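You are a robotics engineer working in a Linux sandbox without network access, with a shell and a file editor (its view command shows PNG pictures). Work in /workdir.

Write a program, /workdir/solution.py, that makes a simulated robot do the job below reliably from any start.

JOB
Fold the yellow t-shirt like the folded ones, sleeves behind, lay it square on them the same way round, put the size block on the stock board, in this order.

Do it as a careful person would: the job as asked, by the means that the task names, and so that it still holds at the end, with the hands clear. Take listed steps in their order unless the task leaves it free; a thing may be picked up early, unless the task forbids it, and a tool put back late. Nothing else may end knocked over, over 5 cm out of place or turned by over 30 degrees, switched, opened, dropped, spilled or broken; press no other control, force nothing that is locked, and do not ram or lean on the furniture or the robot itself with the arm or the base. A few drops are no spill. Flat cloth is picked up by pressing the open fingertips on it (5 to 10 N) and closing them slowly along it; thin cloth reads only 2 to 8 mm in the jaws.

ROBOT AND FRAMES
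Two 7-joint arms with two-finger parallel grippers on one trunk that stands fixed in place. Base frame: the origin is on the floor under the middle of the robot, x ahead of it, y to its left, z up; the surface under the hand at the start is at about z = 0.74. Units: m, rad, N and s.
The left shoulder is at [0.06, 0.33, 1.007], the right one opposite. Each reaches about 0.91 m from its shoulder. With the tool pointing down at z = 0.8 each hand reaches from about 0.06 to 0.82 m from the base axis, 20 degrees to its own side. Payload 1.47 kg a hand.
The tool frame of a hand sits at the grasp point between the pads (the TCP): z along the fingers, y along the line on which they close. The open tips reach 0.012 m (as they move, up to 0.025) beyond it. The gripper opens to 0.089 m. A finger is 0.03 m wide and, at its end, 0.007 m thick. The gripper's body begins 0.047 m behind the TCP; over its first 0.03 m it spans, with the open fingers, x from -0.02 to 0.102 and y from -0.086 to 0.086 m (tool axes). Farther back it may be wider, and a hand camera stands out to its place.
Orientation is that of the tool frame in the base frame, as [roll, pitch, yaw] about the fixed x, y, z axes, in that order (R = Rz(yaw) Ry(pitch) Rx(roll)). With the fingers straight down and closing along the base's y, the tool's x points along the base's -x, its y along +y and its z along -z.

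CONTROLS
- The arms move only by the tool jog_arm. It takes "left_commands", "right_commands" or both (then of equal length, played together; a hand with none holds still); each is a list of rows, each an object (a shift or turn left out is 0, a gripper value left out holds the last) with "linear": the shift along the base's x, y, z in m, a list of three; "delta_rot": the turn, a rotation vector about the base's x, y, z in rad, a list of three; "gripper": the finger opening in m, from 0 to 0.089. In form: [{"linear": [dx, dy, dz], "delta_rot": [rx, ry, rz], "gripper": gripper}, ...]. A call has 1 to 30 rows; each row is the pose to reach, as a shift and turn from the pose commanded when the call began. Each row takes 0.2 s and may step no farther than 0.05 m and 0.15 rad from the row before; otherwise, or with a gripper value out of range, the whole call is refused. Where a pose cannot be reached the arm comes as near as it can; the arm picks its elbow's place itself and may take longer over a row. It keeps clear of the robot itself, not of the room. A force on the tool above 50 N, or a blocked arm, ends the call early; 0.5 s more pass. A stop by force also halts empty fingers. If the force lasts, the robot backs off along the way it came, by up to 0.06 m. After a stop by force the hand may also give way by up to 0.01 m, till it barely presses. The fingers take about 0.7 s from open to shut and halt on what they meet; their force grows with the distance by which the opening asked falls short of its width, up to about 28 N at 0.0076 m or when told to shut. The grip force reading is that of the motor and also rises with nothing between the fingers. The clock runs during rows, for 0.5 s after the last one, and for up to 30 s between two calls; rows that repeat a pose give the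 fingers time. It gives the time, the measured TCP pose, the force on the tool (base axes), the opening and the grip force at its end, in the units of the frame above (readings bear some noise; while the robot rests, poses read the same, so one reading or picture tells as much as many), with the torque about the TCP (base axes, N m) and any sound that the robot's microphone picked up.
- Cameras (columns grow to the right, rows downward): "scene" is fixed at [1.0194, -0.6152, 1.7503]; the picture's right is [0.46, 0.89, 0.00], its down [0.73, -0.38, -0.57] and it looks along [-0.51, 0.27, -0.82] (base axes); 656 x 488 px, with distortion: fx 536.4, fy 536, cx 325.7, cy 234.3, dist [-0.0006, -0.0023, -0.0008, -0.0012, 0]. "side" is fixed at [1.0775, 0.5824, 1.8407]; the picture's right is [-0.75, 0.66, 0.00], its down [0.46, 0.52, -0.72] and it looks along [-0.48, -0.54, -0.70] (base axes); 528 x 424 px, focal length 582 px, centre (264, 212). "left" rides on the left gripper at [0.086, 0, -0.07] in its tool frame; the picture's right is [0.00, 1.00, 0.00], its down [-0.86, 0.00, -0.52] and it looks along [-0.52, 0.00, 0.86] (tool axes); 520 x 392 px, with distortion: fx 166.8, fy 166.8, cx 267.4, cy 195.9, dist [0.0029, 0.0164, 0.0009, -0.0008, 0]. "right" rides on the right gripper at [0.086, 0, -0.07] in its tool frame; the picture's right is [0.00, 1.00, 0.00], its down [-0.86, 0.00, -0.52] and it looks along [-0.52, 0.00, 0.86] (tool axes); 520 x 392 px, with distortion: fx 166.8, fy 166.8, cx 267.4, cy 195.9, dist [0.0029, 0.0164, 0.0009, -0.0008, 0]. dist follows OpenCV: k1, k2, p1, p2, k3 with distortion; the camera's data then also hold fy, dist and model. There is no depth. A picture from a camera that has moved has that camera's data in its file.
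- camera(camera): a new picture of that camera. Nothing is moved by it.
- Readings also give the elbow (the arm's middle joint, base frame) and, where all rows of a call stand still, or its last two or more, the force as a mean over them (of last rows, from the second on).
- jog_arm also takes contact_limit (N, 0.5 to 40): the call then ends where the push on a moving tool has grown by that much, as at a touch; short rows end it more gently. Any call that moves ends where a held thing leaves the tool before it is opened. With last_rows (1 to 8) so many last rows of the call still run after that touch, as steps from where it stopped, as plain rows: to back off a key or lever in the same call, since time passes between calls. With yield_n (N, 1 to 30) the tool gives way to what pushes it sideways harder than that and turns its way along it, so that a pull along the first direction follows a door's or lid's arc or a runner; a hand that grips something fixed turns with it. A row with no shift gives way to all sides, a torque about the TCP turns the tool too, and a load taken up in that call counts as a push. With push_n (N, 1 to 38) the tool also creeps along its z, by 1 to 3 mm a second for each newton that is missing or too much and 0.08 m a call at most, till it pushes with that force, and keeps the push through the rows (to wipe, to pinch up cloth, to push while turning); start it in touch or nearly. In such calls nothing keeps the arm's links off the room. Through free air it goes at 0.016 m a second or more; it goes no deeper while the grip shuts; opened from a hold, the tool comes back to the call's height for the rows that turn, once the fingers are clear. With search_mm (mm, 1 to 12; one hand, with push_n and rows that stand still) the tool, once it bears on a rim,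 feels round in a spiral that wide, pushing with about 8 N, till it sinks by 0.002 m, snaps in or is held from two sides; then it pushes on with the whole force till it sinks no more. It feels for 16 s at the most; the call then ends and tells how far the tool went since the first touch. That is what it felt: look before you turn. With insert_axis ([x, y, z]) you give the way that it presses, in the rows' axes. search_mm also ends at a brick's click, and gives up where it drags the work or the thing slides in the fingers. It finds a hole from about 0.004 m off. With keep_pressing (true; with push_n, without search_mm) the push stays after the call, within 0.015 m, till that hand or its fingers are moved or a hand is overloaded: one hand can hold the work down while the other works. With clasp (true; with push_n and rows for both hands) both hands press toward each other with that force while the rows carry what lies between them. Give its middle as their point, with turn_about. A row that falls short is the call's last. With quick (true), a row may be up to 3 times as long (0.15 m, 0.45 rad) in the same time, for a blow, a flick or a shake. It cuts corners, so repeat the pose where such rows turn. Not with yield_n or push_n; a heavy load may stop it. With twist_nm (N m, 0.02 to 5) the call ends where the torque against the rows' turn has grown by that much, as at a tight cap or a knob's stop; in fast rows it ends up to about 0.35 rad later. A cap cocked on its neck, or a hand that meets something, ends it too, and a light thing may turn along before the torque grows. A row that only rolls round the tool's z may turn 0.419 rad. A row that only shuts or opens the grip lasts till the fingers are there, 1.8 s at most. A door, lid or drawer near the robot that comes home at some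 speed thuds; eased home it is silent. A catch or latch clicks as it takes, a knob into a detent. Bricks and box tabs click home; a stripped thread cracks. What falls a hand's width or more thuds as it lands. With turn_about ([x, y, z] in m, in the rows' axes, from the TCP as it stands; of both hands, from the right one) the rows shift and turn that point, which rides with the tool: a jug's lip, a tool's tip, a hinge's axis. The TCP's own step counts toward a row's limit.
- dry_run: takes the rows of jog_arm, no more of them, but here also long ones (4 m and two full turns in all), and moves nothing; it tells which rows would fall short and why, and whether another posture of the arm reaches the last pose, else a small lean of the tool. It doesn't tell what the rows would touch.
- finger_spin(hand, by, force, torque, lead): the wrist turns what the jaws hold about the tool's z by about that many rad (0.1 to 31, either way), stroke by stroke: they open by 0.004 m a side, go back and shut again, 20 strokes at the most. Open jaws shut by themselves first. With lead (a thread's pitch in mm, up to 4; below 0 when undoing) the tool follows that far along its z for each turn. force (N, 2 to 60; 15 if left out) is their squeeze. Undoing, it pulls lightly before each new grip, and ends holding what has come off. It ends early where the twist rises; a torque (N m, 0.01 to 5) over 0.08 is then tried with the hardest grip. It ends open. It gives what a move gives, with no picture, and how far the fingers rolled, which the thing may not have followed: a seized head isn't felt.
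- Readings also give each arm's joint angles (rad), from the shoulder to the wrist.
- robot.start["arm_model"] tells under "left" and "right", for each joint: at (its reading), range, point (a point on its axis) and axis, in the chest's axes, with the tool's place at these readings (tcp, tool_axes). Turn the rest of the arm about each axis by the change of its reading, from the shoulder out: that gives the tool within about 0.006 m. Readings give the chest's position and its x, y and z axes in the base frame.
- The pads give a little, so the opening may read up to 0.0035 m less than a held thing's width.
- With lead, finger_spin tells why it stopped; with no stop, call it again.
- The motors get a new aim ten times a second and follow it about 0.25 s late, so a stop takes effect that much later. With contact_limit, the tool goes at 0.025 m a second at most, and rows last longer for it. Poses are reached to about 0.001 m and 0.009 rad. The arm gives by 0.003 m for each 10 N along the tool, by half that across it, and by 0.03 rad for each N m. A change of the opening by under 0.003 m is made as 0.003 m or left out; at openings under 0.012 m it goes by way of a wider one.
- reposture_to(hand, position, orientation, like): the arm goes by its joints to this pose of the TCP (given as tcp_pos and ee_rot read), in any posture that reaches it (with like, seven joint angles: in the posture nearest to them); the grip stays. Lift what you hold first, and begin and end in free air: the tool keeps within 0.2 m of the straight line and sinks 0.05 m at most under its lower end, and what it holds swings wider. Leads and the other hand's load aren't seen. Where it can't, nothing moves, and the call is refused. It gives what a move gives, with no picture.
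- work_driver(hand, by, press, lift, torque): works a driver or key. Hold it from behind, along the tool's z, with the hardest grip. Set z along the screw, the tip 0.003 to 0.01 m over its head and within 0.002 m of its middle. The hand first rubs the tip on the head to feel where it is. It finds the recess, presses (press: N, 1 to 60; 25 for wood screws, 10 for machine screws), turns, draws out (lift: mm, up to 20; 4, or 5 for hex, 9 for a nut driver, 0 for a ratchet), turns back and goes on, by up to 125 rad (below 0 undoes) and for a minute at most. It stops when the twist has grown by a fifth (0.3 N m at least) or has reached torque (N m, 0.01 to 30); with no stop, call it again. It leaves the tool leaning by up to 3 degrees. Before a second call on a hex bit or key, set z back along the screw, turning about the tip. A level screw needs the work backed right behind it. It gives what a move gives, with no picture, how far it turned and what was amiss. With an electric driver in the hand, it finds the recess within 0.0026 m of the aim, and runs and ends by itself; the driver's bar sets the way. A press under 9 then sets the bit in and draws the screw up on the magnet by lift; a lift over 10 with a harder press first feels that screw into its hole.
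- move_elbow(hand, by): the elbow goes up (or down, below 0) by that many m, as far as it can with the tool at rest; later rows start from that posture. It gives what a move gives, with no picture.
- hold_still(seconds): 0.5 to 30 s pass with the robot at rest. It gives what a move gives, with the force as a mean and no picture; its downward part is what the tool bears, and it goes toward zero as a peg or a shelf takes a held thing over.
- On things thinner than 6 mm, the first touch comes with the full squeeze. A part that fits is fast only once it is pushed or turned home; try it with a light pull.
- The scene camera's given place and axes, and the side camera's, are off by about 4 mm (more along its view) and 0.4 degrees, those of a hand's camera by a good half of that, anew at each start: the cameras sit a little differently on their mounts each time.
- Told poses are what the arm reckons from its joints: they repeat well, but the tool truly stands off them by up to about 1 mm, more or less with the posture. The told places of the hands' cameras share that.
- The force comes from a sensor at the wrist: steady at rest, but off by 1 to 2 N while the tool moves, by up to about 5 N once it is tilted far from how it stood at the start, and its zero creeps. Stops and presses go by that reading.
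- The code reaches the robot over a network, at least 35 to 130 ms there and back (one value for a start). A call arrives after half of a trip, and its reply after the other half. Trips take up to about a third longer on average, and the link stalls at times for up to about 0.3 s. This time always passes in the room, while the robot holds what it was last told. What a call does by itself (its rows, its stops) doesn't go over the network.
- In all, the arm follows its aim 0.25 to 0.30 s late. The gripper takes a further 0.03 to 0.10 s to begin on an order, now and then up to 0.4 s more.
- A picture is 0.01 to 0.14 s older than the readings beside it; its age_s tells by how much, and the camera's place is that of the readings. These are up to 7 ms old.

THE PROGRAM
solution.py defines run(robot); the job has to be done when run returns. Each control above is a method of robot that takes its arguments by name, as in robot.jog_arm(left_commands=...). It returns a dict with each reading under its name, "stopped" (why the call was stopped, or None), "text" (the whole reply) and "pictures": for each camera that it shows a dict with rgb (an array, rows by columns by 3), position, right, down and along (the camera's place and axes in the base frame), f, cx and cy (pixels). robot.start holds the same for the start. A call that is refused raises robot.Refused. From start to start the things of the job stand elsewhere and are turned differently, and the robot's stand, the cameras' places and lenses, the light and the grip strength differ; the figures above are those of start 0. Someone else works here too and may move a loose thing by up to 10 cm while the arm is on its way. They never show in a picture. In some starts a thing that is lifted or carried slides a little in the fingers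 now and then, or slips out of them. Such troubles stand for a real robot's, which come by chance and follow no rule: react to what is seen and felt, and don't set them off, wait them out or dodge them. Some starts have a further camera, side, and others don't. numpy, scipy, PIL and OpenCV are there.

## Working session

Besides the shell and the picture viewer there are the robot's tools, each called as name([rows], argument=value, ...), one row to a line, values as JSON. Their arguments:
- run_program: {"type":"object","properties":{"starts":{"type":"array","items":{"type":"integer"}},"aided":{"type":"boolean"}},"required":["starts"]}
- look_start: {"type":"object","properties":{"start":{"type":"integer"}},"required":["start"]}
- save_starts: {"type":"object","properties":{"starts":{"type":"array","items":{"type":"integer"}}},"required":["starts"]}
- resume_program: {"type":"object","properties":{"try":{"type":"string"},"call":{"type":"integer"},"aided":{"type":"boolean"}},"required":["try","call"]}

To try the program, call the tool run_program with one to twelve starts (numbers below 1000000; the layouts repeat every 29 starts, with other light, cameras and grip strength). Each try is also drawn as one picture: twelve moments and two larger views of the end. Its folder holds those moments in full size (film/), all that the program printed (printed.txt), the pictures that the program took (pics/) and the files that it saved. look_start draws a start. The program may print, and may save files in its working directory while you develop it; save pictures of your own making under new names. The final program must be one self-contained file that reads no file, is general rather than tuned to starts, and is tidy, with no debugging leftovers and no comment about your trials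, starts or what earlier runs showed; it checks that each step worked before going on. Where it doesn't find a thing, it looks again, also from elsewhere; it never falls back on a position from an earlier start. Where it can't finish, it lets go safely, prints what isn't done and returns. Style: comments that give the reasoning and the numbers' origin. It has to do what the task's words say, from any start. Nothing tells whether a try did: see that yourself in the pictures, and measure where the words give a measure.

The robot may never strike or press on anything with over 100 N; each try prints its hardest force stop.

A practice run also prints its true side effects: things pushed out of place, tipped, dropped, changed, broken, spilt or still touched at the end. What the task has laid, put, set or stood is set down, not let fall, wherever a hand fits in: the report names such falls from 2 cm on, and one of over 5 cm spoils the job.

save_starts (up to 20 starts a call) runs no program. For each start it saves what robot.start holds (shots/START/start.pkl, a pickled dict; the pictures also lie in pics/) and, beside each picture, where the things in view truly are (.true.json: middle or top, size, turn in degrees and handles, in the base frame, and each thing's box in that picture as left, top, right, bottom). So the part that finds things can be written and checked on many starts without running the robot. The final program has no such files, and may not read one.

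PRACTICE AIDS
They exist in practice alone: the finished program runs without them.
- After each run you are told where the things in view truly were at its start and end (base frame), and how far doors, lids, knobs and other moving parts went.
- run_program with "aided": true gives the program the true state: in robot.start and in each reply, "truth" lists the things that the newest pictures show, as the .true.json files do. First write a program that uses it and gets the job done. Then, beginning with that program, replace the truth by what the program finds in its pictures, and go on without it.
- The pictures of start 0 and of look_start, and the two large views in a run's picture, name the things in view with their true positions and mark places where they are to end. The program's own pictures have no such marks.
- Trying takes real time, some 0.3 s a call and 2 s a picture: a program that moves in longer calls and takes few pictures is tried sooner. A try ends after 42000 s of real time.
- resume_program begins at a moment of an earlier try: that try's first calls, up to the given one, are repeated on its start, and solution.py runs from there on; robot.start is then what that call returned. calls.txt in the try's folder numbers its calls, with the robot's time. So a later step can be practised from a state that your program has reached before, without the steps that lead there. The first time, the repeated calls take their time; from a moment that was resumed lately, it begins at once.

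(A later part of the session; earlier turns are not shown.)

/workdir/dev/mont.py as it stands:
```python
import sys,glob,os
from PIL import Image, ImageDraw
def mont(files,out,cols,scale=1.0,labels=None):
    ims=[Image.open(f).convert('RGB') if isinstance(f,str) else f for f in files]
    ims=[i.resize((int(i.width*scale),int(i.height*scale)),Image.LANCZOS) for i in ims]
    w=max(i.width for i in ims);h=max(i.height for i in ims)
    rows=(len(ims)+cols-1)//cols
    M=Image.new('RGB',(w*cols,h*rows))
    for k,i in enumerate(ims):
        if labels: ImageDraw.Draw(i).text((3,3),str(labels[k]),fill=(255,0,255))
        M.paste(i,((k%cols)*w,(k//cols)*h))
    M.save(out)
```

```bash
cd /workdir/dev; cat steps.py
```

```text
# ---------------------------------------------------------------------- handling cloth

# A pinch at the cloth's edge: the inner finger presses on the cloth depth inside the edge, and the
# outer one starts on the table just beyond it. thick is the pressed cloth's; lean tips the hand
# about the closing line.
Grip = namedtuple("Grip", "edge outward depth yaw thick lean", defaults=(0.002, 0.0))


class Fingers:
    """Slides, pinches, drags and folds cloth."""

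    def __init__(self, arms):
        self.arms = arms

    def slide(self, now, goal, spots, opening, thick):
        """Presses both hands on spots (u, v) of the cloth and slides it from one frame to another."""
        arms = self.arms
        # At 0.09 m and 27 degrees a second the loose parts keep up with the pressed ones.
        travel = max(apart(goal.at(*spot), now.at(*spot)) for spot in spots.values())
        count = int(max(travel / 0.018, abs(wrap(goal.angle - now.angle)) / 5.5)) + 1
        frames = [now.toward(goal, share) for share in np.linspace(0, 1, count + 1)]
        middle, paths = now.toward(goal, 0.5), {}
        for hand, spot in spots.items():
            # The hand turns with the cloth, or it would wring it; its lean is the least that reaches.
            for lean in range(36):
                rot = arms.pointing(hand, middle.at(*spot), lean)
                paths[hand] = [(f.at(*spot, thick + tip_drop(rot)), turn(UP, f.angle - middle.angle) @ rot,
                                opening) for f in frames]
                if all(arms.reaches(hand, *pose[:2]) for pose in paths[hand]):
                    break
        arms.fly({h: (p[0][0] + 0.04 * UP, *p[0][1:]) for h, p in paths.items()})
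        arms.move({h: [(p[0][0] + 0.001 * UP, *p[0][1:])] for h, p in paths.items()}, step=0.025)
        # The pads hold on cloth better than cloth does on the table; three rows build up the push.
        arms.play({h: p[:1] * 3 + p[1:] for h, p in paths.items()}, push_n=4)
        arms.lift(spots, 0.03)

    def pinch_path(self, hand, grip):
        """Poses from open to shut. The inner finger stays put, so the cloth behind it is not pulled."""
        opening = grip.depth + 0.008
        inner = grip.edge - grip.depth * grip.outward
        yaw = grip.yaw + (angle_of(grip.outward) - grip.yaw) % 180 - 90
        rot = self.arms.level_tips(hand, inner + grip.outward * opening / 2, yaw)
        rot = rot @ turn((0, 1, 0), -grip.lean)
        inner = inner + (grip.thick + tip_drop(rot)) * UP
        # The inner finger stands on the cloth. The hand tilts so that the outer one reaches down to
        # the table and scoops up all the layers; the narrower the gap, the more tilt that takes.
        tilt = np.degrees((grip.thick - 0.002) / (opening + 0.007))
        path = []
        for shut in np.linspace(0, 1, int(grip.depth / 0.008) + 3):
            gap = opening * (1 - shut)
            tilted = self.arms.wrist_bent(hand, inner, leaning(-grip.outward, tilt * (1 + 1.5 * shut)) @ rot)
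            path.append((inner + tilted @ rot.T @ grip.outward * max(gap, 0.004) / 2, tilted, gap))
        return path

    def hover(self, grips):
        """Takes the open hands 0.06 over their grips, from where their cameras see the edge well."""
        poses = {h: self.pinch_path(h, grip)[0] for h, grip in grips.items()}
        self.arms.fly({h: (tip + 0.06 * UP, rot, opening) for h, (tip, rot, opening) in poses.items()})

    def empty(self, hands):
        """The hands that hold less than front and back together, which read 0.002 or more."""
        return [h for h in hands if self.arms.width(h) < 0.0012]

    def pinch(self, grips, push=6):
        """Takes hold, pressing with the 5 to 10 N that cloth needs. A hand that misses goes deeper."""
        arms = self.arms
        for _ in range(4):
            paths = {h: self.pinch_path(h, grip) for h, grip in grips.items()}
            arms.move({h: [(p[0][0] + height * UP, *p[0][1:]) for height in (0.02, 0.003)]
                       for h, p in paths.items()}, step=0.03)
            rows = max(map(len, paths.values())) + 2
            arms.play({h: p[:1] * (rows - len(p)) + p for h, p in paths.items()}, push_n=push)
            STATE("pinched")  #DEV
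            grips = {h: grips[h]._replace(depth=grips[h].depth + 0.006) for h in self.empty(grips)}
            if not grips:
                return
            self.let_go(grips, np.zeros(3))
        raise GiveUp("the fingers get no hold of the cloth")

    def drag(self, shift, lift):
        """Pulls the held cloth along the table. Tells whether both hands kept it."""
        arms = self.arms
        ways = {h: [(arms.tip(h) + share * shift + lift * UP, None, None) for share in (0.2, 1)] for h in HANDS}
        return arms.move(ways, step=0.03) and not self.empty(HANDS)

    def fold_over(self, ends, rise, tilt, lean=0):
        """Carries the held cloth over to the ends, and tells whether it got there.

        The arc rises by that share of a half circle, so the flap stays slack and does not drag
        what lies on the table. On the way the hands tilt back, as the flap turns over in them.
        """
        arms, ways = self.arms, {}
        count = int(max(apart(end, arms.tip(h)) for h, end in ends.items()) / 0.024) + 1
        for hand, end in ends.items():
            start, rot = arms.tip(hand), arms.rot(hand)
            final = leaning(heading(angle_of(start - end)), tilt) @ upright(yaw_of(rot)) @ turn((0, 1, 0), -lean)
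            final = arms.within_reach(hand, end, arms.wrist_bent(hand, end, final))
            spin = Rotation.from_matrix(final @ rot.T).as_rotvec()
            ways[hand] = []
            for t in np.linspace(0, 1, count + 1):
                tip = start + (end - start) * (t + np.sin(np.pi * t / 2) ** 2) / 2
                tip[2] += rise * apart(end, start) / 2 * np.sin(np.pi * t)
                ways[hand].append((tip, Rotation.from_rotvec(t * spin).as_matrix() @ rot, None))
        done = arms.move({h: way[1:] for h, way in ways.items()})
        STATE("folded over")  #DEV
        if not done:
            # A hand has lost the cloth. Near the end the flap falls into place; else it is laid back.
            row = int(np.argmin([np.linalg.norm(pose[0] - arms.tip("left")) for pose in ways["left"]]))
            done = row > 0.88 * count
            arms.move({h: way[row:] if done else way[row::-1] for h, way in ways.items()})
        return done

    def let_go(self, hands, onward, wipe=0.0):
        """Opens the fingers and wipes onward, which lays the pinched-up edge flat; then lifts them."""
        ways = {}
        for hand in hands:
            tip = self.arms.tip(hand)
            ways[hand] = [(tip + along * onward + height * UP, None, 0.02) for along, height in
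                          ((0, 0.002), (0, 0.004), (wipe, 0.004), (wipe + 0.01, 0.03), (wipe + 0.01, 0.07))]
        self.arms.move(ways, step=0.04)


# --------------------------------------------------------------------------- the shirt

class Shirt:
    """Folds the shirt and lays it on the pile."""

    def __init__(self, arms, eyes):
        self.arms, self.eyes, self.fingers = arms, eyes, Fingers(arms)

    # ---- finding and measuring

    def survey(self):
        """Takes the open shirt's outline and the pile's size, and gives the shirt's frame."""
        def sized(view, least, most):
            return next((p for p in view.patches(view.cloth, least) if p.area < most), None)

        # An open shirt covers some 0.16 square metres and a folded one a quarter of that.
        patch = self.eyes.search("the open shirt", OPEN, lambda view: sized(view, 0.09, 0.3))
        if not patch.whole:
            patch = self.eyes.cloth_at(on_table(patch.points.mean(0)), OPEN, whole=True)
        frame, self.length = open_shirt(patch)
        self.outline = frame.local(patch.outline)
        both_sides = np.c_[self.outline[:, 0], abs(self.outline[:, 1])]
        self.sleeve, self.hem = corner(both_sides, (0.15, 1)), corner(both_sides, (-1, 1))
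        # The table is free where the shirt lies, so all the work is done in that lane.
        self.lane = frame.origin[1]
        self.edge = self.eyes.scene(0).near_edge(patch.points[:, 0].min(), self.lane)
        LOG("survey", frame, self.length, self.sleeve, self.hem, self.edge)  #DEV

        for _ in range(2):
            place = on_table(self.eyes.search("the pile", 0.04, lambda v: sized(v, 0.015, 0.09)).points.mean(0))
            # Pictures have no depth, so a light touch tells how high the pile is.
            self.arms.fly({"right": (place + 0.11 * UP, self.arms.pointing("right", place), 0.03)}, 0.14)
            touched = self.arms.touch_down("right", BUNDLE)
            self.pile_height = self.arms.tip("right")[2] - tip_drop(self.arms.rot("right")) - TABLE
            STATE("touched %.4f" % self.pile_height)  #DEV
            self.arms.lift(["right"], 0.05)
            if touched:
                self.measure_pile(place)
                return frame
        raise GiveUp("the pile is not where it shows")

    def measure_pile(self, place):
        # The outline is that of the top shirt's rounded edge, half its thickness under the top.
        patch = self.eyes.close_up(place, self.pile_height - 0.011, 0.34)
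        self.pile = square_up(patch, 0.0, (0.1, 0.75))
        self.pile_width = np.median(self.pile.widths)
        LOG("pile", self.pile.frame, self.pile.length, self.pile_width)  #DEV

    def find_open(self, guess):
        self.patch = self.eyes.cloth_at(guess.origin, OPEN)
        return match(self.outline, self.patch.edge, guess)

    def find_by_far_half(self, guess, patch):
        """The shirt's frame from its far half alone, while the near one is lifted or folded."""
        self.patch = patch
        return match(self.outline, patch.edge[guess.local(patch.edge)[:, 1] > 0], guess)

    def find_folded(self, guess, height):
        found = square_up(self.eyes.cloth_at(guess.origin, height, whole=True), guess.angle)
        LOG("folded", guess, found.frame, found.length, found.widths)  #DEV
        return found

    def correct_scene(self, shift):
        self.eyes.offset += shift
        self.edge += shift[0]

    # ---- the sides

    def turning_spots(self, now, goal):
        """Where the hands press to turn the open shirt.

        Cloth follows a pull but buckles before a push, so the best spots are the shoulder and the
        hem corner that lead the turn, at 45 and 225 degrees from the collar. The sleeve makes the
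        first matter more. They give way where a hand would come within 0.17 of the other arm or
        over 0.8 from its shoulder.
        """
        lead = 1 if wrap(goal.angle - now.angle) > 0 else -1

        def spots(bearings):
            # 0.155 from the middle, but a finger's width inside the side seams.
            rays = (heading(lead * bearing)[:2] for bearing in bearings)
            return {h: ray / max(1 / 0.155, abs(ray[1]) / (self.hem[1] - 0.035)) for h, ray in zip(HANDS, rays)}

        def cost(bearings):
            amiss = 0
            for frame in (now, goal):
                tips = {h: frame.at(*spot) for h, spot in spots(bearings).items()}
                farthest = max(apart(tips[h], self.arms.shoulder[h]) for h in HANDS)
                amiss += max(0.17 - self.arms.clearance(tips), 0) + max(farthest - 0.8, 0)
            return ((bearings[0] - 225) / 45) ** 2 + ((bearings[1] - 45) / 20) ** 2 + amiss / 0.01

        LOG("stroke", lead, min(product(range(165, 300, 5), range(0, 90, 5)), key=cost), min(map(cost, product(range(165, 300, 5), range(0, 90, 5)))))  #DEV
        return spots(min(product(range(165, 300, 5), range(0, 90, 5)), key=cost))

    def turn_sideways(self, frame):
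        """Turns the open shirt until its collar points to the right."""
        # The near sleeve stays 0.03 inside the table's edge. A little to the right of the lane
        # there is room for the left hand between the hem and the bin.
        goal = Frame((self.edge + self.sleeve[1] + 0.03, self.lane - 0.035), 270)
        for _ in range(5):
            spin = wrap(goal.angle - frame.angle)
            if abs(spin) < 7 and apart(goal.origin, frame.origin) < 0.03:
                return frame
            # Beyond some 50 degrees at a stroke one hand would get in front of the other.
            stage = Frame(goal.origin, frame.angle + spin / (abs(spin) // 53 + 1))
            self.fingers.slide(frame, stage, self.turning_spots(frame, stage), 0.05, OPEN + 0.001)
            frame = self.find_open(stage)
        raise GiveUp("the shirt does not turn on the table")

    def fold_side(self, frame, side, creases):
        """Folds the near side (-1) or the far one (1) over by its hem corner and its sleeve's tip.

        creases tell for each hand how far from the middle the fold is to be. Gives the shirt's
        frame and whether the flap got to its place.
        """
        arms, fingers = self.arms, self.fingers
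        # The whole finger is on the hem. Held by its tip, not its cuff, the sleeve stays flat.
        # An edge narrower than 0.03 is too stiff to curl up between the fingers.
        spots = {"left": np.array([self.hem[0] + HALF_FINGER + 0.002, side * self.hem[1]]),
                 "right": np.array([self.sleeve[0] - 0.006, side * self.sleeve[1]])}
        grips = {h: Grip(frame.at(*spots[h]), side * frame.v, 0.031, 90) for h in HANDS}
        fingers.hover(grips)
        shifts = []
        for hand, grip in grips.items():
            close = TopView(self.eyes.picture(hand), OPEN, grip.edge, 0.09).cloth_at(grip.edge, 0.002)
            before = self.patch.edge[abs(self.patch.edge - grip.edge[:2]).max(1) < 0.09]
            if close and min(len(close.edge), len(before)) > 40:
                seen, expected = (match(self.outline, edge, frame, turning=False) for edge in (close.edge, before))
                shifts.append(seen.origin - expected.origin)
                grips[hand] = grip._replace(edge=seen.at(*spots[hand]))
                LOG("hover", hand, (seen.origin - frame.origin)[:2] * 1000, shifts[-1][:2] * 1000)  #DEV
        shift = np.mean(shifts, 0) if shifts else np.zeros(3)
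        if np.linalg.norm(shift) > 0.035:
            return frame, False  # More than a camera can be off: the shirt has been moved.
        self.correct_scene(shift)
        frame = frame.shifted(shift)

        fingers.pinch(grips)
        held = {h: spots[h] + frame.local(arms.tip(h)) - frame.local(grips[h].edge) for h in HANDS}
        if side < 0:
            # Drawing the shirt near pulls it smooth and brings its far side within reach.
            x = max(NEAREST + 0.01 - held["right"][1], self.edge + creases["right"] + 0.02)
            shift = (x - frame.origin[0]) * heading(0)
            patch = fingers.drag(shift, 0.025) and self.eyes.scene(OPEN).cloth_at(frame.origin + shift)
            if not patch:
                fingers.let_go(HANDS, side * frame.v)
                return frame, False
< truncated lines 272-325 >
... corners, outside the collar and the sleeves' seams."""
        # The hands' cameras point away from each other and the hands lean apart by 8 degrees;
        # then their bodies are clear of each other down to 0.068 on either side of the middle.
        middle = (corners["right"][1] + corners["left"][1]) / 2
        spread = max(corners["right"][1] - middle - HALF_FINGER - 0.004, 0.068)
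        return {h: Grip(frame.at(corners[h][0] + 0.006, middle + side * spread), frame.u, 0.044,
                        180 - 90 * side, STRIP, 8) for h, side in zip(HANDS, (-1, 1))}

    def fold_half(self, strip):
        """Lays the shoulders on the hem. Tells whether they got there."""
        arms, fingers, frame = self.arms, self.fingers, strip.frame
        toward = {"left": (0.6, -1), "right": (0.6, 1)}
        rough = {h: corner(frame.local(strip.patch.points), toward[h]) for h in HANDS}
        fingers.hover(self.shoulder_grips(frame, rough))
        corners = dict(rough)
        for hand in HANDS:
            place = frame.at(*rough[hand])
            close = TopView(self.eyes.picture(hand), OPEN + 0.001, place, 0.05).cloth_at(place, 0.0005)
            if close:
                corners[hand] = corner(frame.local(close.points), toward[hand])
        LOG("shoulders", rough, corners)  #DEV
        shift = frame.at(*np.mean([corners[h] - rough[h] for h in HANDS], 0)) - frame.origin
        if np.linalg.norm(shift) > 0.035:
            return False  # More than a camera can be off: the strip has been moved.
        self.correct_scene(shift)

        fingers.pinch(self.shoulder_grips(frame, corners))
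        held = {h: frame.local(arms.tip(h)) for h in HANDS}
        # The strip is drawn near, which pulls it straight and brings its hem within reach;
        # the crease to be stays 0.04 inside the table's edge.
        pull = min(frame.origin[0] - self.edge - 0.04, min(arms.tip(h)[0] for h in HANDS) - NEAREST)
        patch = fingers.drag(pull * frame.u, 0.04) and self.eyes.scene(STRIP).cloth_at(frame.origin)
        if not patch:
            fingers.let_go(HANDS, frame.u)
            return False
        u, v = frame.local(patch.points).T
        hem = u[abs(v) < 0.05].min()
        middle = sides(frame, patch.points, hem + 0.01, hem + 0.1)[:, 1:].mean()
        top, centre = np.mean(list(corners.values()), 0)
        LOG("hem", hem, middle, top, centre, held)  #DEV
        # The corners go onto the hem's, 0.002 wider on each side so that the collar lies taut.
        ends = {h: frame.at(hem + top - u, middle + v - centre + np.sign(v) * 0.002, 2 * BUNDLE)
                for h, (u, v) in held.items()}
        done = fingers.fold_over(ends, rise=0.7, tilt=0, lean=8)
        fingers.let_go(HANDS, -frame.u if done else frame.u, wipe=0.028)
        return done

    def fold(self):
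        frame = self.fold_sides(self.survey())
        for _ in range(3):
            strip = self.turn_strip(frame)
            done = self.fold_half(strip)
            found = self.find_folded(strip.frame, BUNDLE)
            frame = found.frame
            if done and found.length < self.pile.length + 2 * TOLERANCE:
                self.bundle = Frame(frame.origin, frame.angle - 180)
                return
        raise GiveUp("the shirt does not stay folded in half")

    # ---- onto the pile

    def carry(self, bundle):
        """Draws the bundle onto the pile by the middle of its right edge. Tells whether it was kept."""
        arms, pile, start = self.arms, self.pile.frame, bundle.frame
        grips = {"right": Grip(start.at(0, -np.median(bundle.widths) / 2), -start.v, 0.034, 180, 0.010)}
        self.fingers.hover(grips)
        self.fingers.pinch(grips, push=8)
        # The held point goes to the same place on the pile, and 0.01 on for the sag behind it.
        u, v = start.local(arms.tip("right")) - (0, 0.010)
        rot = upright(180 + pile.angle)
        rim, low = self.pile_width / 2, self.pile_height + BUNDLE + 0.004

        def over(rise):
            return pile.at(u, v + 0.9 * max(rise - 0.005, 0), low + rise), rot, None

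        # Lifted clear, the bundle would fall open, so its far edge trails on the table. Slid over
        # the pile, it would take the top shirt along, so the hand first rises until half of it
        # hangs, and then comes down at a slant that rolls it out on the pile.
        way = [(start.at(u, v, 0.04), None, None), (pile.at(u, rim + 0.12, self.pile_height + 0.008), rot, None),
               (pile.at(u, rim + 0.01, low + 0.05), rot, None), over(0.08)]
        kept = (arms.move({"right": way}, step=0.028)
                and arms.move({"right": [over(0.005), over(0)]}, step=0.02)
                and not self.fingers.empty(["right"]))
        STATE("laid")  #DEV
        # The inner finger stays put while the jaws open.
        tip, out = arms.tip("right"), -pile.v
        z, wipe = V["wipe"]
        arms.move({"right": [(tip + along * out + height * UP, None, opening) for along, height, opening in
                             ((0.011, 0.002, 0.025), (0.018, z, 0.04), (0.018, z, 0.04), (0.018 + wipe, z, 0.04),
                              (0.027 + wipe, 0.03, 0.04), (0.027 + wipe, 0.08, 0.04))]}, step=0.02 if wipe else 0.045)
        return kept

    def lay_on_pile(self):
        self.arms.stand_aside("left")
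        for _ in range(3):
            self.measure_pile(self.pile.frame.origin)
            bundle = square_up(self.eyes.close_up(self.bundle.origin, BUNDLE, 0.3), self.bundle.angle)
            LOG("BUNDLE", bundle.frame, bundle.length, bundle.widths); TRUTH("bundle")  #DEV
            if self.carry(bundle):
                self.check_stack()
                EXTRA(self)  #DEV
                return
            # It slipped out. It can be taken again if it lies on the table, apart from the pile.
            patch = self.eyes.search("the shirt", BUNDLE, lambda view: next(
                (p for p in view.patches(view.cloth, 0.02)
                 if apart(p.points.mean(0), self.pile.frame.origin) > self.pile_width), None))
            self.bundle = Frame(patch.points.mean(0), self.pile.frame.angle)
        raise GiveUp("the folded shirt does not stay in the fingers")

    def check_stack(self):
        """Compares the stack from above with the pile as it was, and prints what is amiss."""
        pile = self.pile
        top = square_up(self.eyes.close_up(pile.frame.origin, self.pile_height + BUNDLE, 0.36), pile.frame.angle)
        LOG("ON PILE", pile.frame.local(top.frame.origin), top.frame.angle - pile.frame.angle, top.length, top.widths); TRUTH("on pile")  #DEV
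        now, before = (pile.frame.local(p.patch.points) for p in (top, pile))
        off = max(abs(now.max(0) - before.max(0)).max(), abs(now.min(0) - before.min(0)).max())
        LOG("off", off, len(top.patch.holes), len(pile.patch.holes), apart(top.patch.holes.mean(0), pile.patch.holes.mean(0)))  #DEV
        if off > 3 * TOLERANCE:
            raise GiveUp("the shirt lies partly beside the pile")
        # A pinch up there would take the shirt below along, so a smaller fault is only reported.
        if off > TOLERANCE:
            print(f"Not done well: an edge of the shirt is {off:.3f} m off the pile's.")
        # Front up and the same way round, its print lies over the print of the shirt below.
        if len(pile.patch.holes) > 500 and (len(top.patch.holes) < 250 or
                                            apart(top.patch.holes.mean(0), pile.patch.holes.mean(0)) > 0.045):
            print("Not done well: the shirt does not lie the same way round as the pile.")


# --------------------------------------------------------------------------- the block

class Block:
    """Puts the size block on the board."""

    def __init__(self, arms, eyes):
        self.arms, self.eyes = arms, eyes

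    @staticmethod
    def seen_in(view, edge):
        """The block's place in a view: a red patch on the table, about 0.05 by 0.03. Or None."""
        places = [p.points.mean(0) for p in view.patches(view.red, 0.0007) if p.area < 0.005]
        return next((on_table(place) for place in places if place[0] > edge), None)

    def free_spot(self, pile):
        """The frame on the board's near end that is farthest from its edges and from the shirts."""
        def roomiest(view):
            room = cv2.distanceTransform(view.wood.astype(np.uint8), cv2.DIST_L2, 5) * view.step
            u, v = np.moveaxis(pile.frame.local(view.xy), 2, 0)
            # Of equal places the one in line with the pile; other wood, as the bin, is farther off.
            score = np.where(np.hypot(u, v) < pile.length, room - 0.1 * abs(v), 0)
            best = np.unravel_index(score.argmax(), score.shape)
            LOG("spot", view.xy[best], room[best])  #DEV
            return view.xy[best] if room[best] > 0.02 else None

        # The pile hides that end from the scene camera, so the hand looks first.
        place = pile.frame.at(-pile.length / 2, 0)
        spot = roomiest(TopView(self.eyes.from_above("right", place, 0.34), 0.005, place, 0.2, 0.002))
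        if spot is None:
            spot = self.eyes.search("a free place on the board", 0.005, roomiest)
        return Frame(spot, pile.frame.angle)

    def plan_grip(self, hand, place):
        """From a close picture: the block's middle, the tool's rotation and the width. Or None."""
        cam = self.eyes.from_above(hand, place, 0.24)
        # The outline includes a little of the block's sides, hence a plane just under its top.
        view = TopView(cam, BLOCK - 0.003, place, 0.15)
        found = view.patches(view.red, 0.0007, gap=9)
        if not found:
            return None
        centre, size, angle = cv2.minAreaRect(found[0].points.astype(np.float32) * 1000)
        centre = on_table(np.array(centre) / 1000)
        rim = TopView(cam, 0.05, centre, 0.12, 0.002)
        walls = np.vstack([p.points for p in rim.patches(rim.wood, 0.001)] + [np.zeros((1, 2))])
        outward, choices = angle_of(self.arms.outward(hand, centre)), []
        for width, closing in zip(np.array(size) / 1000, (angle, angle + 90)):
            facing = outward + (closing - outward) % 180 - 90
            # The open fingers need 0.035 ahead and behind and 0.055 on each side, clear of the bin.
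            ahead, beside = Frame(centre, facing).local(walls).T
            room = np.maximum(abs(ahead) - 0.035, abs(beside) - width / 2 - 0.055).min()
            # A lean of 20 degrees or more keeps the hand's body above the bin and the pile.
            for lean in range(20, 42, 2):
                rot = leaning(heading(facing), lean) @ upright(180 + facing)
                if self.arms.reaches(hand, centre + 0.03 * UP, rot):
                    choices.append((min(room, 0.01) - 0.1 * width, facing, rot, width))
                    break
        LOG("block", centre, size, angle, [c[0] for c in choices])  #DEV
        return (centre, *max(choices, key=lambda c: c[0])[1:]) if choices else None

    def move(self, hand, place, goal):
        """Sets the block down at a frame. Tells whether the fingers kept it all the way."""
        arms = self.arms
        plan = self.plan_grip(hand, place)
        if plan is None:
            return False
        centre, facing, rot, width = plan
        arms.fly({hand: (centre + 0.07 * UP, rot, width + 0.02)})
        # A last look, in case it has been moved meanwhile; the jaws have 0.01 to spare on each side.
        view = TopView(self.eyes.picture(hand), BLOCK / 2, centre, 0.04)
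        if not view.red.any() or apart(view.xy[view.red].mean(0), centre) > 0.012:
            return False
        arms.move({hand: [(centre + (BLOCK + 0.013) * UP, rot, None)]})
        if arms.touch_down(hand, 0.004 + tip_drop(rot)):
            return False
        arms.move({hand: [(arms.tip(hand), None, 0.0)] * 2}, step=1)
        STATE("block gripped")  #DEV
        if abs(arms.width(hand) - width) > 0.009:
            arms.move({hand: [(arms.tip(hand), None, width + 0.02)] * 2}, step=1)
            return False
        # 0.008 under its width is the full grip, and tip() stays true to the opening.
        arms.opening[hand] = arms.width(hand) - 0.008
        # It travels under 0.02 above the table, so that a slip is no fall: along the front of
        # the bin and onto the board from the side.
        low = arms.tip(hand)[2] - TABLE
        final = turn(UP, goal.angle - facing) @ rot
        lifted = centre + (low + 0.014) * UP
        kept = arms.move({hand: [(lifted, rot, None), (lifted - 0.04 * arms.outward(hand, centre), rot, None),
                                 (goal.at(0, 0.2, low + 0.016), final, None),
                                 (goal.at(0, 0, low + 0.018), final, None)]})
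        if kept:
            arms.touch_down(hand, low - 0.002)
        STATE("block set")  #DEV
        tip = arms.tip(hand)
        arms.move({hand: [(tip, None, width + 0.016)] * 3 + [(tip + 0.06 * UP - 0.01 * goal.u, None, None)]})
        return kept

    def put_on_board(self, pile, edge):
        spot = self.free_spot(pile)
        for _ in range(6):
            place = self.eyes.search("the size block", BLOCK / 2, lambda view: self.seen_in(view, edge))
            if apart(place, self.arms.shoulder["right"]) > 0.77:
                # Beyond the right hand's reach: the left one first sets it down between the arms.
                self.move("left", place, Frame((place[0] - 0.03, -0.05), 0))
                self.arms.stand_aside("left")
            elif self.move("right", place, spot):
                view = TopView(self.eyes.from_above("right", spot.origin, 0.28), BLOCK, spot.origin, 0.15)
                place = self.seen_in(view, edge)
                LOG("block now", place)  #DEV
                # The free end is about 0.085 long, so within 0.018 all of the block is on the board.
                if place is not None and apart(place, spot.origin) < 0.018:
                    return
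        raise GiveUp("the size block does not get to the board")


# ----------------------------------------------------------------------------- the job

def run(robot):
    robot = SETUP(robot)  #DEV
    arms = Arms(robot)
    eyes = Eyes(arms)
    shirt, block = Shirt(arms, eyes), Block(arms, eyes)
    _J.update(arms=arms, eyes=eyes)  #DEV
    steps = [("fold the shirt", shirt.fold),
             ("lay it on the pile", shirt.lay_on_pile),
             ("put the size block on the board", lambda: block.put_on_board(shirt.pile, shirt.edge))]
    for index, (_, step) in enumerate(steps):
        try:
            step()
        except Exception as trouble:  # Whatever went wrong, the hands still have to let go.
            LOG(traceback.format_exc())  #DEV
            print(f"Not done: {', '.join(name for name, _ in steps[index:])} ({trouble}).")
            break
    try:
        arms.retire()
    except (GiveUp, robot.Refused) as trouble:
        print(f"Not done: take the hands clear ({trouble}).")
    FINISH()  #DEV
```

```bash
cd /workdir/dev; sed -n 268,330p steps.py; cat devtail.py variants.py
```

```text
            patch = fingers.drag(shift, 0.025) and self.eyes.scene(OPEN).cloth_at(frame.origin + shift)
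            if not patch:
                fingers.let_go(HANDS, side * frame.v)
                return frame, False
            frame = self.find_by_far_half(frame.shifted(shift), patch)
        # Each held point goes to its mirror image in the crease, just above the layers there.
        ends = {h: frame.at(u, 2 * side * creases[h] - v, 0.015) for h, (u, v) in held.items()}
        done = fingers.fold_over(ends, rise=0.8, tilt=25)
        fingers.let_go(HANDS, (-side if done else side) * frame.v, wipe=0.02)
        return frame, done

    def fold_sides(self, frame):
        """Folds the open shirt into a strip as wide as the pile, and gives the strip's frame."""
        # A crease is a roll and takes up cloth, more so at the sleeve, where it holds more layers.
        half = self.pile_width / 2
        creases = np.array([half, half + 0.010])
        for _ in range(3):
            frame, done = self.fold_side(self.turn_sideways(frame), -1, dict(zip(HANDS, creases)))
            patch = self.eyes.cloth_at(frame.origin, OPEN + 0.001)
            frame = self.find_by_far_half(frame, patch)
            near = -sides(frame, patch.points, -0.45 * self.length, 0.35 * self.length)[:, 1]
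            LOG("near crease", creases, near)  #DEV
            if done and np.median(near) < half + TOLERANCE:
                break
        else:
            raise GiveUp("the near side does not stay folded")
        # The far crease makes up for half of the near one's error: the width and the collar's
        # place share it. A roll shows about 0.005 farther out to the slanting scene camera.
        creases -= 0.5 * np.clip(np.array([near[:4].mean(), near[-4:].mean()]) - half - 0.005, -0.02, 0.02)
        for _ in range(3):
            frame, done = self.fold_side(frame, 1, dict(zip(HANDS, creases)))
            strip = self.find_folded(frame, STRIP)
            if done and np.median(strip.widths) < self.pile_width + 2 * TOLERANCE:
                return strip.frame
            frame = self.find_by_far_half(frame, strip.patch)
        raise GiveUp("the far side does not stay folded")

    # ---- the fold in half

    def turn_strip(self, frame):
        """Turns the strip until its collar points at the robot, and measures it there."""
        # The collar ends 0.03 inside the table's edge, and 0.1 to the left, where the left hand
        # gets at it too. The hands press on the sides that lead the turn.
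        x = self.edge + 0.03 + self.length / 2
        spots = {"left": (-0.05, -0.06), "right": (0.164, 0.06)}
        halfway, goal = Frame((x - 0.05, self.lane - 0.03), 225), Frame((x, self.lane + 0.10), 180)
        for _ in range(4):
            stage = halfway if abs(wrap(frame.angle - goal.angle)) > 65 else goal
            self.fingers.slide(frame, stage, spots, 0.03, STRIP + 0.001)
            strip = self.find_folded(stage, STRIP)
            frame = strip.frame
            if abs(wrap(frame.angle - goal.angle)) < 12 and apart(frame.origin, goal.origin) < 0.05:
                return strip
        raise GiveUp("the strip does not turn on the table")

    @staticmethod
    def shoulder_grips(frame, corners):
        """Grips at the strip's top corners, outside the collar and the sleeves' seams."""
        # The hands' cameras point away from each other and the hands lean apart by 8 degrees;
        # then their bodies are clear of each other down to 0.068 on either side of the middle.
        middle = (corners["right"][1] + corners["left"][1]) / 2
        spread = max(corners["right"][1] - middle - HALF_FINGER - 0.004, 0.068)
        return {h: Grip(frame.at(corners[h][0] + 0.006, middle + side * spread), frame.u, 0.044,


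import os, re, time, traceback
V = {}
_T0 = time.time()
_J = {}
def _fmt(x):
    if isinstance(x, Frame): return "F(%.3f,%.3f,%.1f)" % (*x.origin[:2], x.angle)
    if isinstance(x, dict): return str({k: _fmt(v) for k, v in x.items()})
    if isinstance(x, (np.ndarray, tuple, list)) and len(x) and not isinstance(x[0], str): return str(np.round(np.array(x, float), 3).tolist()).replace(" ", "")
    if isinstance(x, (float, np.floating)): return "%.3f" % x
    return str(x)
def LOG(*a):
    if "r" not in _J: return
    with open("log.txt", "a") as f: f.write("[%d %.0fs] " % (_J["r"].n, _J["r"].clock) + " ".join(_fmt(x) for x in a) + "\n")
def STATE(tag):
    A = _J["arms"]
    LOG(tag, *["%s %s F%s w%.4f" % (h[0], _fmt(A.tip(h)), np.round(A.reply[h + "_wrist_force"]).astype(int).tolist(), A.width(h)) for h in HANDS])
def TRUTH(tag):
    for t in _J["r"].truth or []:
        if t["name"] == "yellow t-shirt": LOG("TRUTH", tag, str({k: v for k, v in t.items() if k != "name"}))
        elif t["name"].startswith("folded"): LOG("truth", tag, t["centre"], t["yaw"])
class Counted:
    def __init__(s, r): s.r, s.n, s.clock, s.start, s.Refused, s.truth = r, 0, 0, r.start, r.Refused, None
    def __getattr__(s, k):
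        def call(**kw):
            out = getattr(s.r, k)(**kw); s.n += 1; s.clock = out.get("clock", s.clock); s.truth = out.get("truth", s.truth); return out
        return call
def JOINTS(A, ends):
    with open("joints.txt", "a") as f: f.write("%d " % _J["r"].n + " ".join("%s %s y%d %s" % (h[0], _fmt(A.tip(h)), yaw_of(A.rot(h)), np.round(A.reply[h + "_joint angles"], 1).tolist()) for h in HANDS) + "\n")
    if A.reply["stopped"]: LOG("STOP", A.reply["stopped"][:110])
    for hand, end in ends.items():
        if np.linalg.norm(A.tcp(hand) - end) > 0.011 and not A.reply["stopped"]: LOG("ASTRAY", hand, end, A.tcp(hand), [l[:200] for l in A.reply["text"].split("\n") if "reach" in l or "short" in l or "meet" in l].__repr__())
def FINISH():
    _J["eyes"].picture("scene"); TRUTH("end")
    LOG("end real", time.time() - _T0)
def SETUP(robot):
    _J["r"] = robot = Counted(robot)
    m = re.search(r"(\d+)$", os.getcwd()); start = int(m.group(1)) if m else -1
    variants(ORDER.index(start) if start in ORDER else 0)
    LOG(start, start % 29, str(V))
    return robot

ORDER = [68, 44, 84, 46, 63, 30, 35, 54, 45, 57, 41, 29]
def variants(k):
    V.update(wipe=((0.004, 0.0), (0.002, 0.032), (0.007, 0.032))[k % 3], extra=("wipe", "pat")[k // 3 % 2], depth=(0.014, 0.018)[k // 6])
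def EXTRA(S):
    A, P = S.arms, S.pile.frame
    rot = upright(180 + P.angle); h = S.pile_height; half = S.pile_width / 2
    if V["extra"] == "wipe":
        A.fly({"right": (P.at(0, -half + 0.065, h + 0.06), rot, 0.01)}, 0.14)
        A.move({"right": [(P.at(0, -half + 0.06, h + V["depth"] + 0.004), rot, None), (P.at(0, -half + 0.005, h + V["depth"] + 0.002), rot, None), (P.at(0, -half - 0.005, h + 0.05), rot, None)]}, step=0.015)
    else:
        A.fly({"right": (P.at(0, -half + 0.03, h + 0.06), rot, 0.02)}, 0.14)
        way = []
        for u in (0.0, -0.045, 0.045):
            way += [(P.at(u, -half + 0.03, h + z), rot, None) for z in (0.045, V["depth"] - 0.004, V["depth"] - 0.004, 0.045)]
        A.move({"right": way}, step=0.02)
    STATE("extra")
    S.check_stack()
```

```bash
cd /workdir; cat dev/onpile.py; K=-3 python3 dev/onpile.py 011 68 44 84 46 63 30 35 54 45 57 41 29 2>&1 | tail -3; grep -h "ON PILE\|BUNDLE\|near crease" runs/011_start*/log.txt | cut -c1-220 | head -60
```

```text
"""onpile.py RUN start...: hand-camera pictures over the pile after the lay-down (K=-1 last, -2 the one before; BUNDLE=1) -> dev/m2.png"""
import sys,glob,os,re; sys.path.insert(0,'/workdir/dev')
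from mont import mont
from geo import *
from PIL import Image
run=sys.argv[1]; ims=[];labs=[]
for K in eval(os.environ.get('K','-1')+','):
  for st in sys.argv[2:]:
    d=f'/workdir/runs/{run}_start{st}'; C=[(f,loadpic(f)) for f in sorted(glob.glob(f'{d}/pics/*_right.png'))[1:]]
    b=[t for t in truth(int(st)%29) if t['name']=='stock board'][0]; a=np.radians(b['yaw']+90); U=np.array([np.cos(a),np.sin(a)]); W=np.array([-U[1],U[0]])
    pc=np.array(b.get('top',b.get('centre'))[:2])+0.036*U+0.002*W
    over=[(f,c) for f,c in C if np.linalg.norm(np.array(c['position'][:2])-pc)<0.045 and c['position'][2]>1.09]
    bund=[(f,c) for f,c in C if abs(c['position'][2]-1.04)<0.006 and c['position'][1]>pc[1]+0.2]
    res=float(os.environ.get('RES',0.001))
    for f,c in (bund[-1:] if os.environ.get('BUNDLE') else over[K:][:1]):
        x,y=c['position'][:2] if os.environ.get('BUNDLE') else pc
        if os.environ.get('BUNDLE'): im=ortho(c,0.755,x-0.15,x+0.15,y-0.13,y+0.13,res)
        else:
            B=(x-0.16,x+0.15,y-0.15,y+0.13); im=ortho(c,0.797,*B,res).copy()
            for su in(-1,1):
                for sv in(-1,1):
                    p=pc+su*0.1145*U+sv*0.0945*W; cv2.circle(im,(int((B[3]-p[1])/res),int((B[1]-p[0])/res)),2,(0,0,255),-1)
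        ims.append(Image.fromarray(im)); labs.append(f'{st}/{os.path.basename(f)[:3]}')
mont(ims,'/workdir/dev/m2.png',6,labels=labs)
[38 63s] near crease [0.091,0.101] [0.09,0.09,0.092,0.09,0.097,0.102,0.103,0.102,0.103,0.1,0.099,0.099]
[77 133s] BUNDLE F(0.528,-0.168,-1.5) 0.223 [0.193,0.186,0.183,0.182,0.182,0.182,0.183,0.183,0.183,0.182,0.181,0.181]
[85 152s] ON PILE [-0.002,-0.007] 1.582 0.219 [0.189,0.185,0.185,0.185,0.185,0.189,0.192,0.192,0.192,0.192,0.192,0.191]
[89 161s] ON PILE [-0.002,-0.007] 1.699 0.220 [0.189,0.184,0.184,0.185,0.186,0.188,0.19,0.19,0.191,0.191,0.191,0.191]
[36 62s] near crease [0.09,0.1] [0.088,0.094,0.098,0.098,0.097,0.099,0.101,0.101,0.101,0.099,0.099,0.099]
[73 125s] BUNDLE F(0.574,-0.140,4.6) 0.223 [0.187,0.182,0.181,0.183,0.183,0.183,0.182,0.18,0.177,0.174,0.174,0.174]
[81 142s] ON PILE [-0.001,-0.009] -2.323 0.225 [0.184,0.189,0.193,0.194,0.194,0.196,0.197,0.197,0.197,0.196,0.194,0.193]
[85 153s] ON PILE [-0.001,-0.009] -2.498 0.226 [0.185,0.189,0.19,0.192,0.193,0.195,0.195,0.196,0.196,0.196,0.195,0.193]
[32 53s] near crease [0.091,0.101] [0.104,0.104,0.105,0.105,0.105,0.103,0.103,0.102,0.102,0.1,0.1,0.1]
[69 119s] BUNDLE F(0.556,-0.126,2.6) 0.221 [0.196,0.192,0.19,0.189,0.191,0.19,0.189,0.189,0.19,0.191,0.193,0.193]
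[77 136s] ON PILE [-0.001,-0.005] 5.174 0.225 [0.195,0.192,0.191,0.193,0.193,0.191,0.194,0.197,0.198,0.199,0.199,0.197]
[81 143s] ON PILE [0.003,-0.014] 3.475 0.214 [0.195,0.197,0.199,0.202,0.206,0.206,0.207,0.209,0.21,0.214,0.219,0.219]
[35 60s] near crease [0.09,0.1] [0.1,0.103,0.103,0.103,0.103,0.103,0.103,0.105,0.105,0.105,0.104,0.104]
[72 128s] BUNDLE F(0.551,-0.174,0.2) 0.222 [0.189,0.186,0.185,0.183,0.184,0.183,0.183,0.184,0.182,0.182,0.185,0.186]
[80 145s] ON PILE [0.003,-0.013] 0.242 0.220 [0.187,0.189,0.191,0.193,0.195,0.197,0.199,0.2,0.199,0.198,0.2,0.2]
[84 156s] ON PILE [0.003,-0.013] 0.220 0.220 [0.187,0.19,0.19,0.193,0.195,0.197,0.199,0.199,0.199,0.198,0.2,0.2]
[32 52s] near crease [0.091,0.101] [0.105,0.106,0.107,0.109,0.11,0.109,0.109,0.11,0.11,0.109,0.109,0.108]
[69 117s] BUNDLE F(0.556,-0.284,9.7) 0.221 [0.179,0.177,0.175,0.174,0.173,0.172,0.171,0.169,0.171,0.171,0.17,0.169]
[77 136s] ON PILE [0.003,-0.009] -1.791 0.216 [0.183,0.184,0.187,0.189,0.19,0.192,0.192,0.192,0.191,0.192,0.192,0.191]
[81 142s] ON PILE [0.001,-0.014] -5.239 0.211 [0.184,0.186,0.188,0.19,0.194,0.196,0.199,0.199,0.2,0.204,0.206,0.201]
[35 59s] near crease [0.091,0.101] [0.096,0.099,0.103,0.103,0.103,0.103,0.103,0.105,0.105,0.103,0.102,0.102]
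[72 120s] BUNDLE F(0.529,-0.152,-0.9) 0.205 [0.197,0.194,0.19,0.185,0.187,0.186,0.185,0.183,0.181,0.182,0.183,0.182]
[80 137s] ON PILE [0.007,-0.016] 0.469 0.221 [0.195,0.194,0.194,0.195,0.197,0.199,0.199,0.201,0.2,0.202,0.201,0.2]
[84 144s] ON PILE [0.006,-0.018] -1.258 0.221 [0.192,0.193,0.195,0.199,0.205,0.206,0.208,0.207,0.209,0.21,0.208,0.205]
[35 56s] near crease [0.092,0.102] [0.109,0.108,0.109,0.109,0.108,0.108,0.105,0.108,0.108,0.107,0.106,0.106]
[72 119s] BUNDLE F(0.534,-0.211,0.0) 0.222 [0.185,0.184,0.184,0.184,0.186,0.185,0.185,0.185,0.184,0.183,0.183,0.183]
[80 136s] ON PILE [0.0,-0.002] 2.820 0.227 [0.185,0.187,0.193,0.195,0.195,0.195,0.196,0.199,0.201,0.2,0.199,0.201]
[84 146s] ON PILE [-0.0,-0.002] 2.531 0.223 [0.186,0.188,0.192,0.195,0.196,0.198,0.198,0.2,0.201,0.201,0.2,0.2]
[35 57s] near crease [0.09,0.1] [0.096,0.102,0.106,0.106,0.105,0.103,0.105,0.107,0.107,0.108,0.108,0.106]
[72 122s] BUNDLE F(0.570,-0.072,1.2) 0.220 [0.185,0.183,0.181,0.18,0.179,0.178,0.178,0.178,0.178,0.179,0.179,0.179]
[80 140s] ON PILE [0.004,-0.011] 1.300 0.220 [0.187,0.189,0.19,0.192,0.195,0.196,0.199,0.199,0.2,0.202,0.2,0.199]
[84 146s] ON PILE [0.004,-0.012] 1.252 0.221 [0.187,0.19,0.191,0.193,0.195,0.198,0.2,0.201,0.203,0.203,0.202,0.201]
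[35 59s] near crease [0.091,0.101] [0.095,0.091,0.093,0.094,0.098,0.1,0.103,0.103,0.103,0.102,0.102,0.102]
[72 123s] BUNDLE F(0.525,-0.153,1.0) 0.218 [0.191,0.188,0.183,0.181,0.181,0.181,0.181,0.18,0.18,0.181,0.182,0.182]
[80 139s] ON PILE [-0.0,-0.007] 3.604 0.223 [0.193,0.19,0.186,0.184,0.185,0.185,0.186,0.186,0.187,0.186,0.184,0.184]
[84 148s] ON PILE [-0.0,-0.006] 3.261 0.224 [0.193,0.189,0.186,0.184,0.184,0.185,0.186,0.187,0.187,0.187,0.186,0.186]
[35 58s] near crease [0.091,0.101] [0.094,0.09,0.097,0.1,0.1,0.1,0.101,0.1,0.101,0.099,0.099,0.098]
[72 123s] BUNDLE F(0.548,-0.170,0.2) 0.218 [0.191,0.188,0.185,0.185,0.186,0.185,0.186,0.185,0.185,0.185,0.186,0.185]
[80 143s] ON PILE [0.007,-0.016] -1.799 0.222 [0.19,0.19,0.191,0.194,0.196,0.199,0.202,0.203,0.204,0.205,0.206,0.205]
[84 153s] ON PILE [0.007,-0.016] -1.766 0.221 [0.19,0.191,0.192,0.194,0.196,0.198,0.201,0.202,0.202,0.204,0.205,0.204]
[32 53s] near crease [0.091,0.101] [0.092,0.094,0.094,0.094,0.094,0.093,0.093,0.093,0.093,0.092,0.092,0.092]
[69 122s] BUNDLE F(0.538,-0.255,-0.7) 0.225 [0.188,0.185,0.184,0.187,0.188,0.189,0.188,0.188,0.187,0.187,0.187,0.186]
[77 138s] ON PILE [0.003,-0.006] -3.365 0.223 [0.189,0.186,0.188,0.19,0.191,0.192,0.192,0.19,0.19,0.191,0.19,0.189]
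[81 147s] ON PILE [0.005,-0.008] -3.998 0.214 [0.189,0.188,0.19,0.192,0.193,0.193,0.193,0.193,0.195,0.196,0.196,0.195]
[34 56s] near crease [0.091,0.101] [0.102,0.099,0.099,0.098,0.098,0.099,0.101,0.1,0.1,0.099,0.099,0.098]
[71 125s] BUNDLE F(0.536,-0.273,-1.8) 0.231 [0.191,0.188,0.186,0.183,0.182,0.182,0.182,0.18,0.179,0.178,0.179,0.181]
[79 144s] ON PILE [0.002,-0.009] 0.881 0.220 [0.186,0.185,0.185,0.186,0.189,0.192,0.194,0.195,0.193,0.193,0.194,0.194]
[83 151s] ON PILE [0.005,-0.016] -0.948 0.217 [0.188,0.189,0.193,0.196,0.199,0.201,0.207,0.208,0.208,0.209,0.209,0.206]
```

```bash
cd /workdir; K=-2 python3 dev/onpile.py 011 68 44 84 46 63 30 35 54 45 57 41 29 2>&1 | tail -3; grep -h "TRUTH" runs/011_start68/log.txt | cut -c1-420; tail -30 runs/011_start68/printed.txt | cut -c1-300
```

```text
[69 122s] TRUTH bundle {'centre': [0.527, -0.253, 0.753], 'corners': [[0.621, -0.158, 0.751], [0.438, -0.157, 0.746], [0.434, -0.345, 0.744], [0.625, -0.342, 0.742]], 'top_z': 0.779, 'own_corners': [[0.615, -0.218, 0.751], [0.62, -0.289, 0.751], [0.558, -0.271, 0.745], [0.549, -0.308, 0.753]], 'lies_open': 0.26, 'neck': [0.636, -0.251, 0.744]}
[77 138s] TRUTH on pile {'centre': [0.553, -0.809, 0.799], 'corners': [[0.637, -0.702, 0.796], [0.454, -0.72, 0.793], [0.473, -0.907, 0.799], [0.656, -0.893, 0.797]], 'top_z': 0.823, 'own_corners': [[0.637, -0.763, 0.795], [0.65, -0.84, 0.796], [0.585, -0.824, 0.792], [0.581, -0.862, 0.8]], 'lies_open': 0.27, 'neck': [0.661, -0.798, 0.789]}
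[81 147s] TRUTH on pile {'centre': [0.554, -0.815, 0.799], 'corners': [[0.637, -0.703, 0.797], [0.464, -0.725, 0.807], [0.473, -0.908, 0.797], [0.666, -0.894, 0.804]], 'top_z': 0.834, 'own_corners': [[0.638, -0.763, 0.795], [0.651, -0.842, 0.797], [0.585, -0.824, 0.791], [0.582, -0.865, 0.8]], 'lies_open': 0.27, 'neck': [0.663, -0.809, 0.789]}
[103 182s] TRUTH end {'centre': [0.554, -0.815, 0.799], 'corners': [[0.637, -0.703, 0.797], [0.464, -0.725, 0.807], [0.473, -0.908, 0.797], [0.666, -0.894, 0.804]], 'top_z': 0.834, 'own_corners': [[0.638, -0.763, 0.795], [0.651, -0.842, 0.797], [0.585, -0.824, 0.791], [0.582, -0.865, 0.8]], 'lies_open': 0.27, 'neck': [0.663, -0.809, 0.789]}
```

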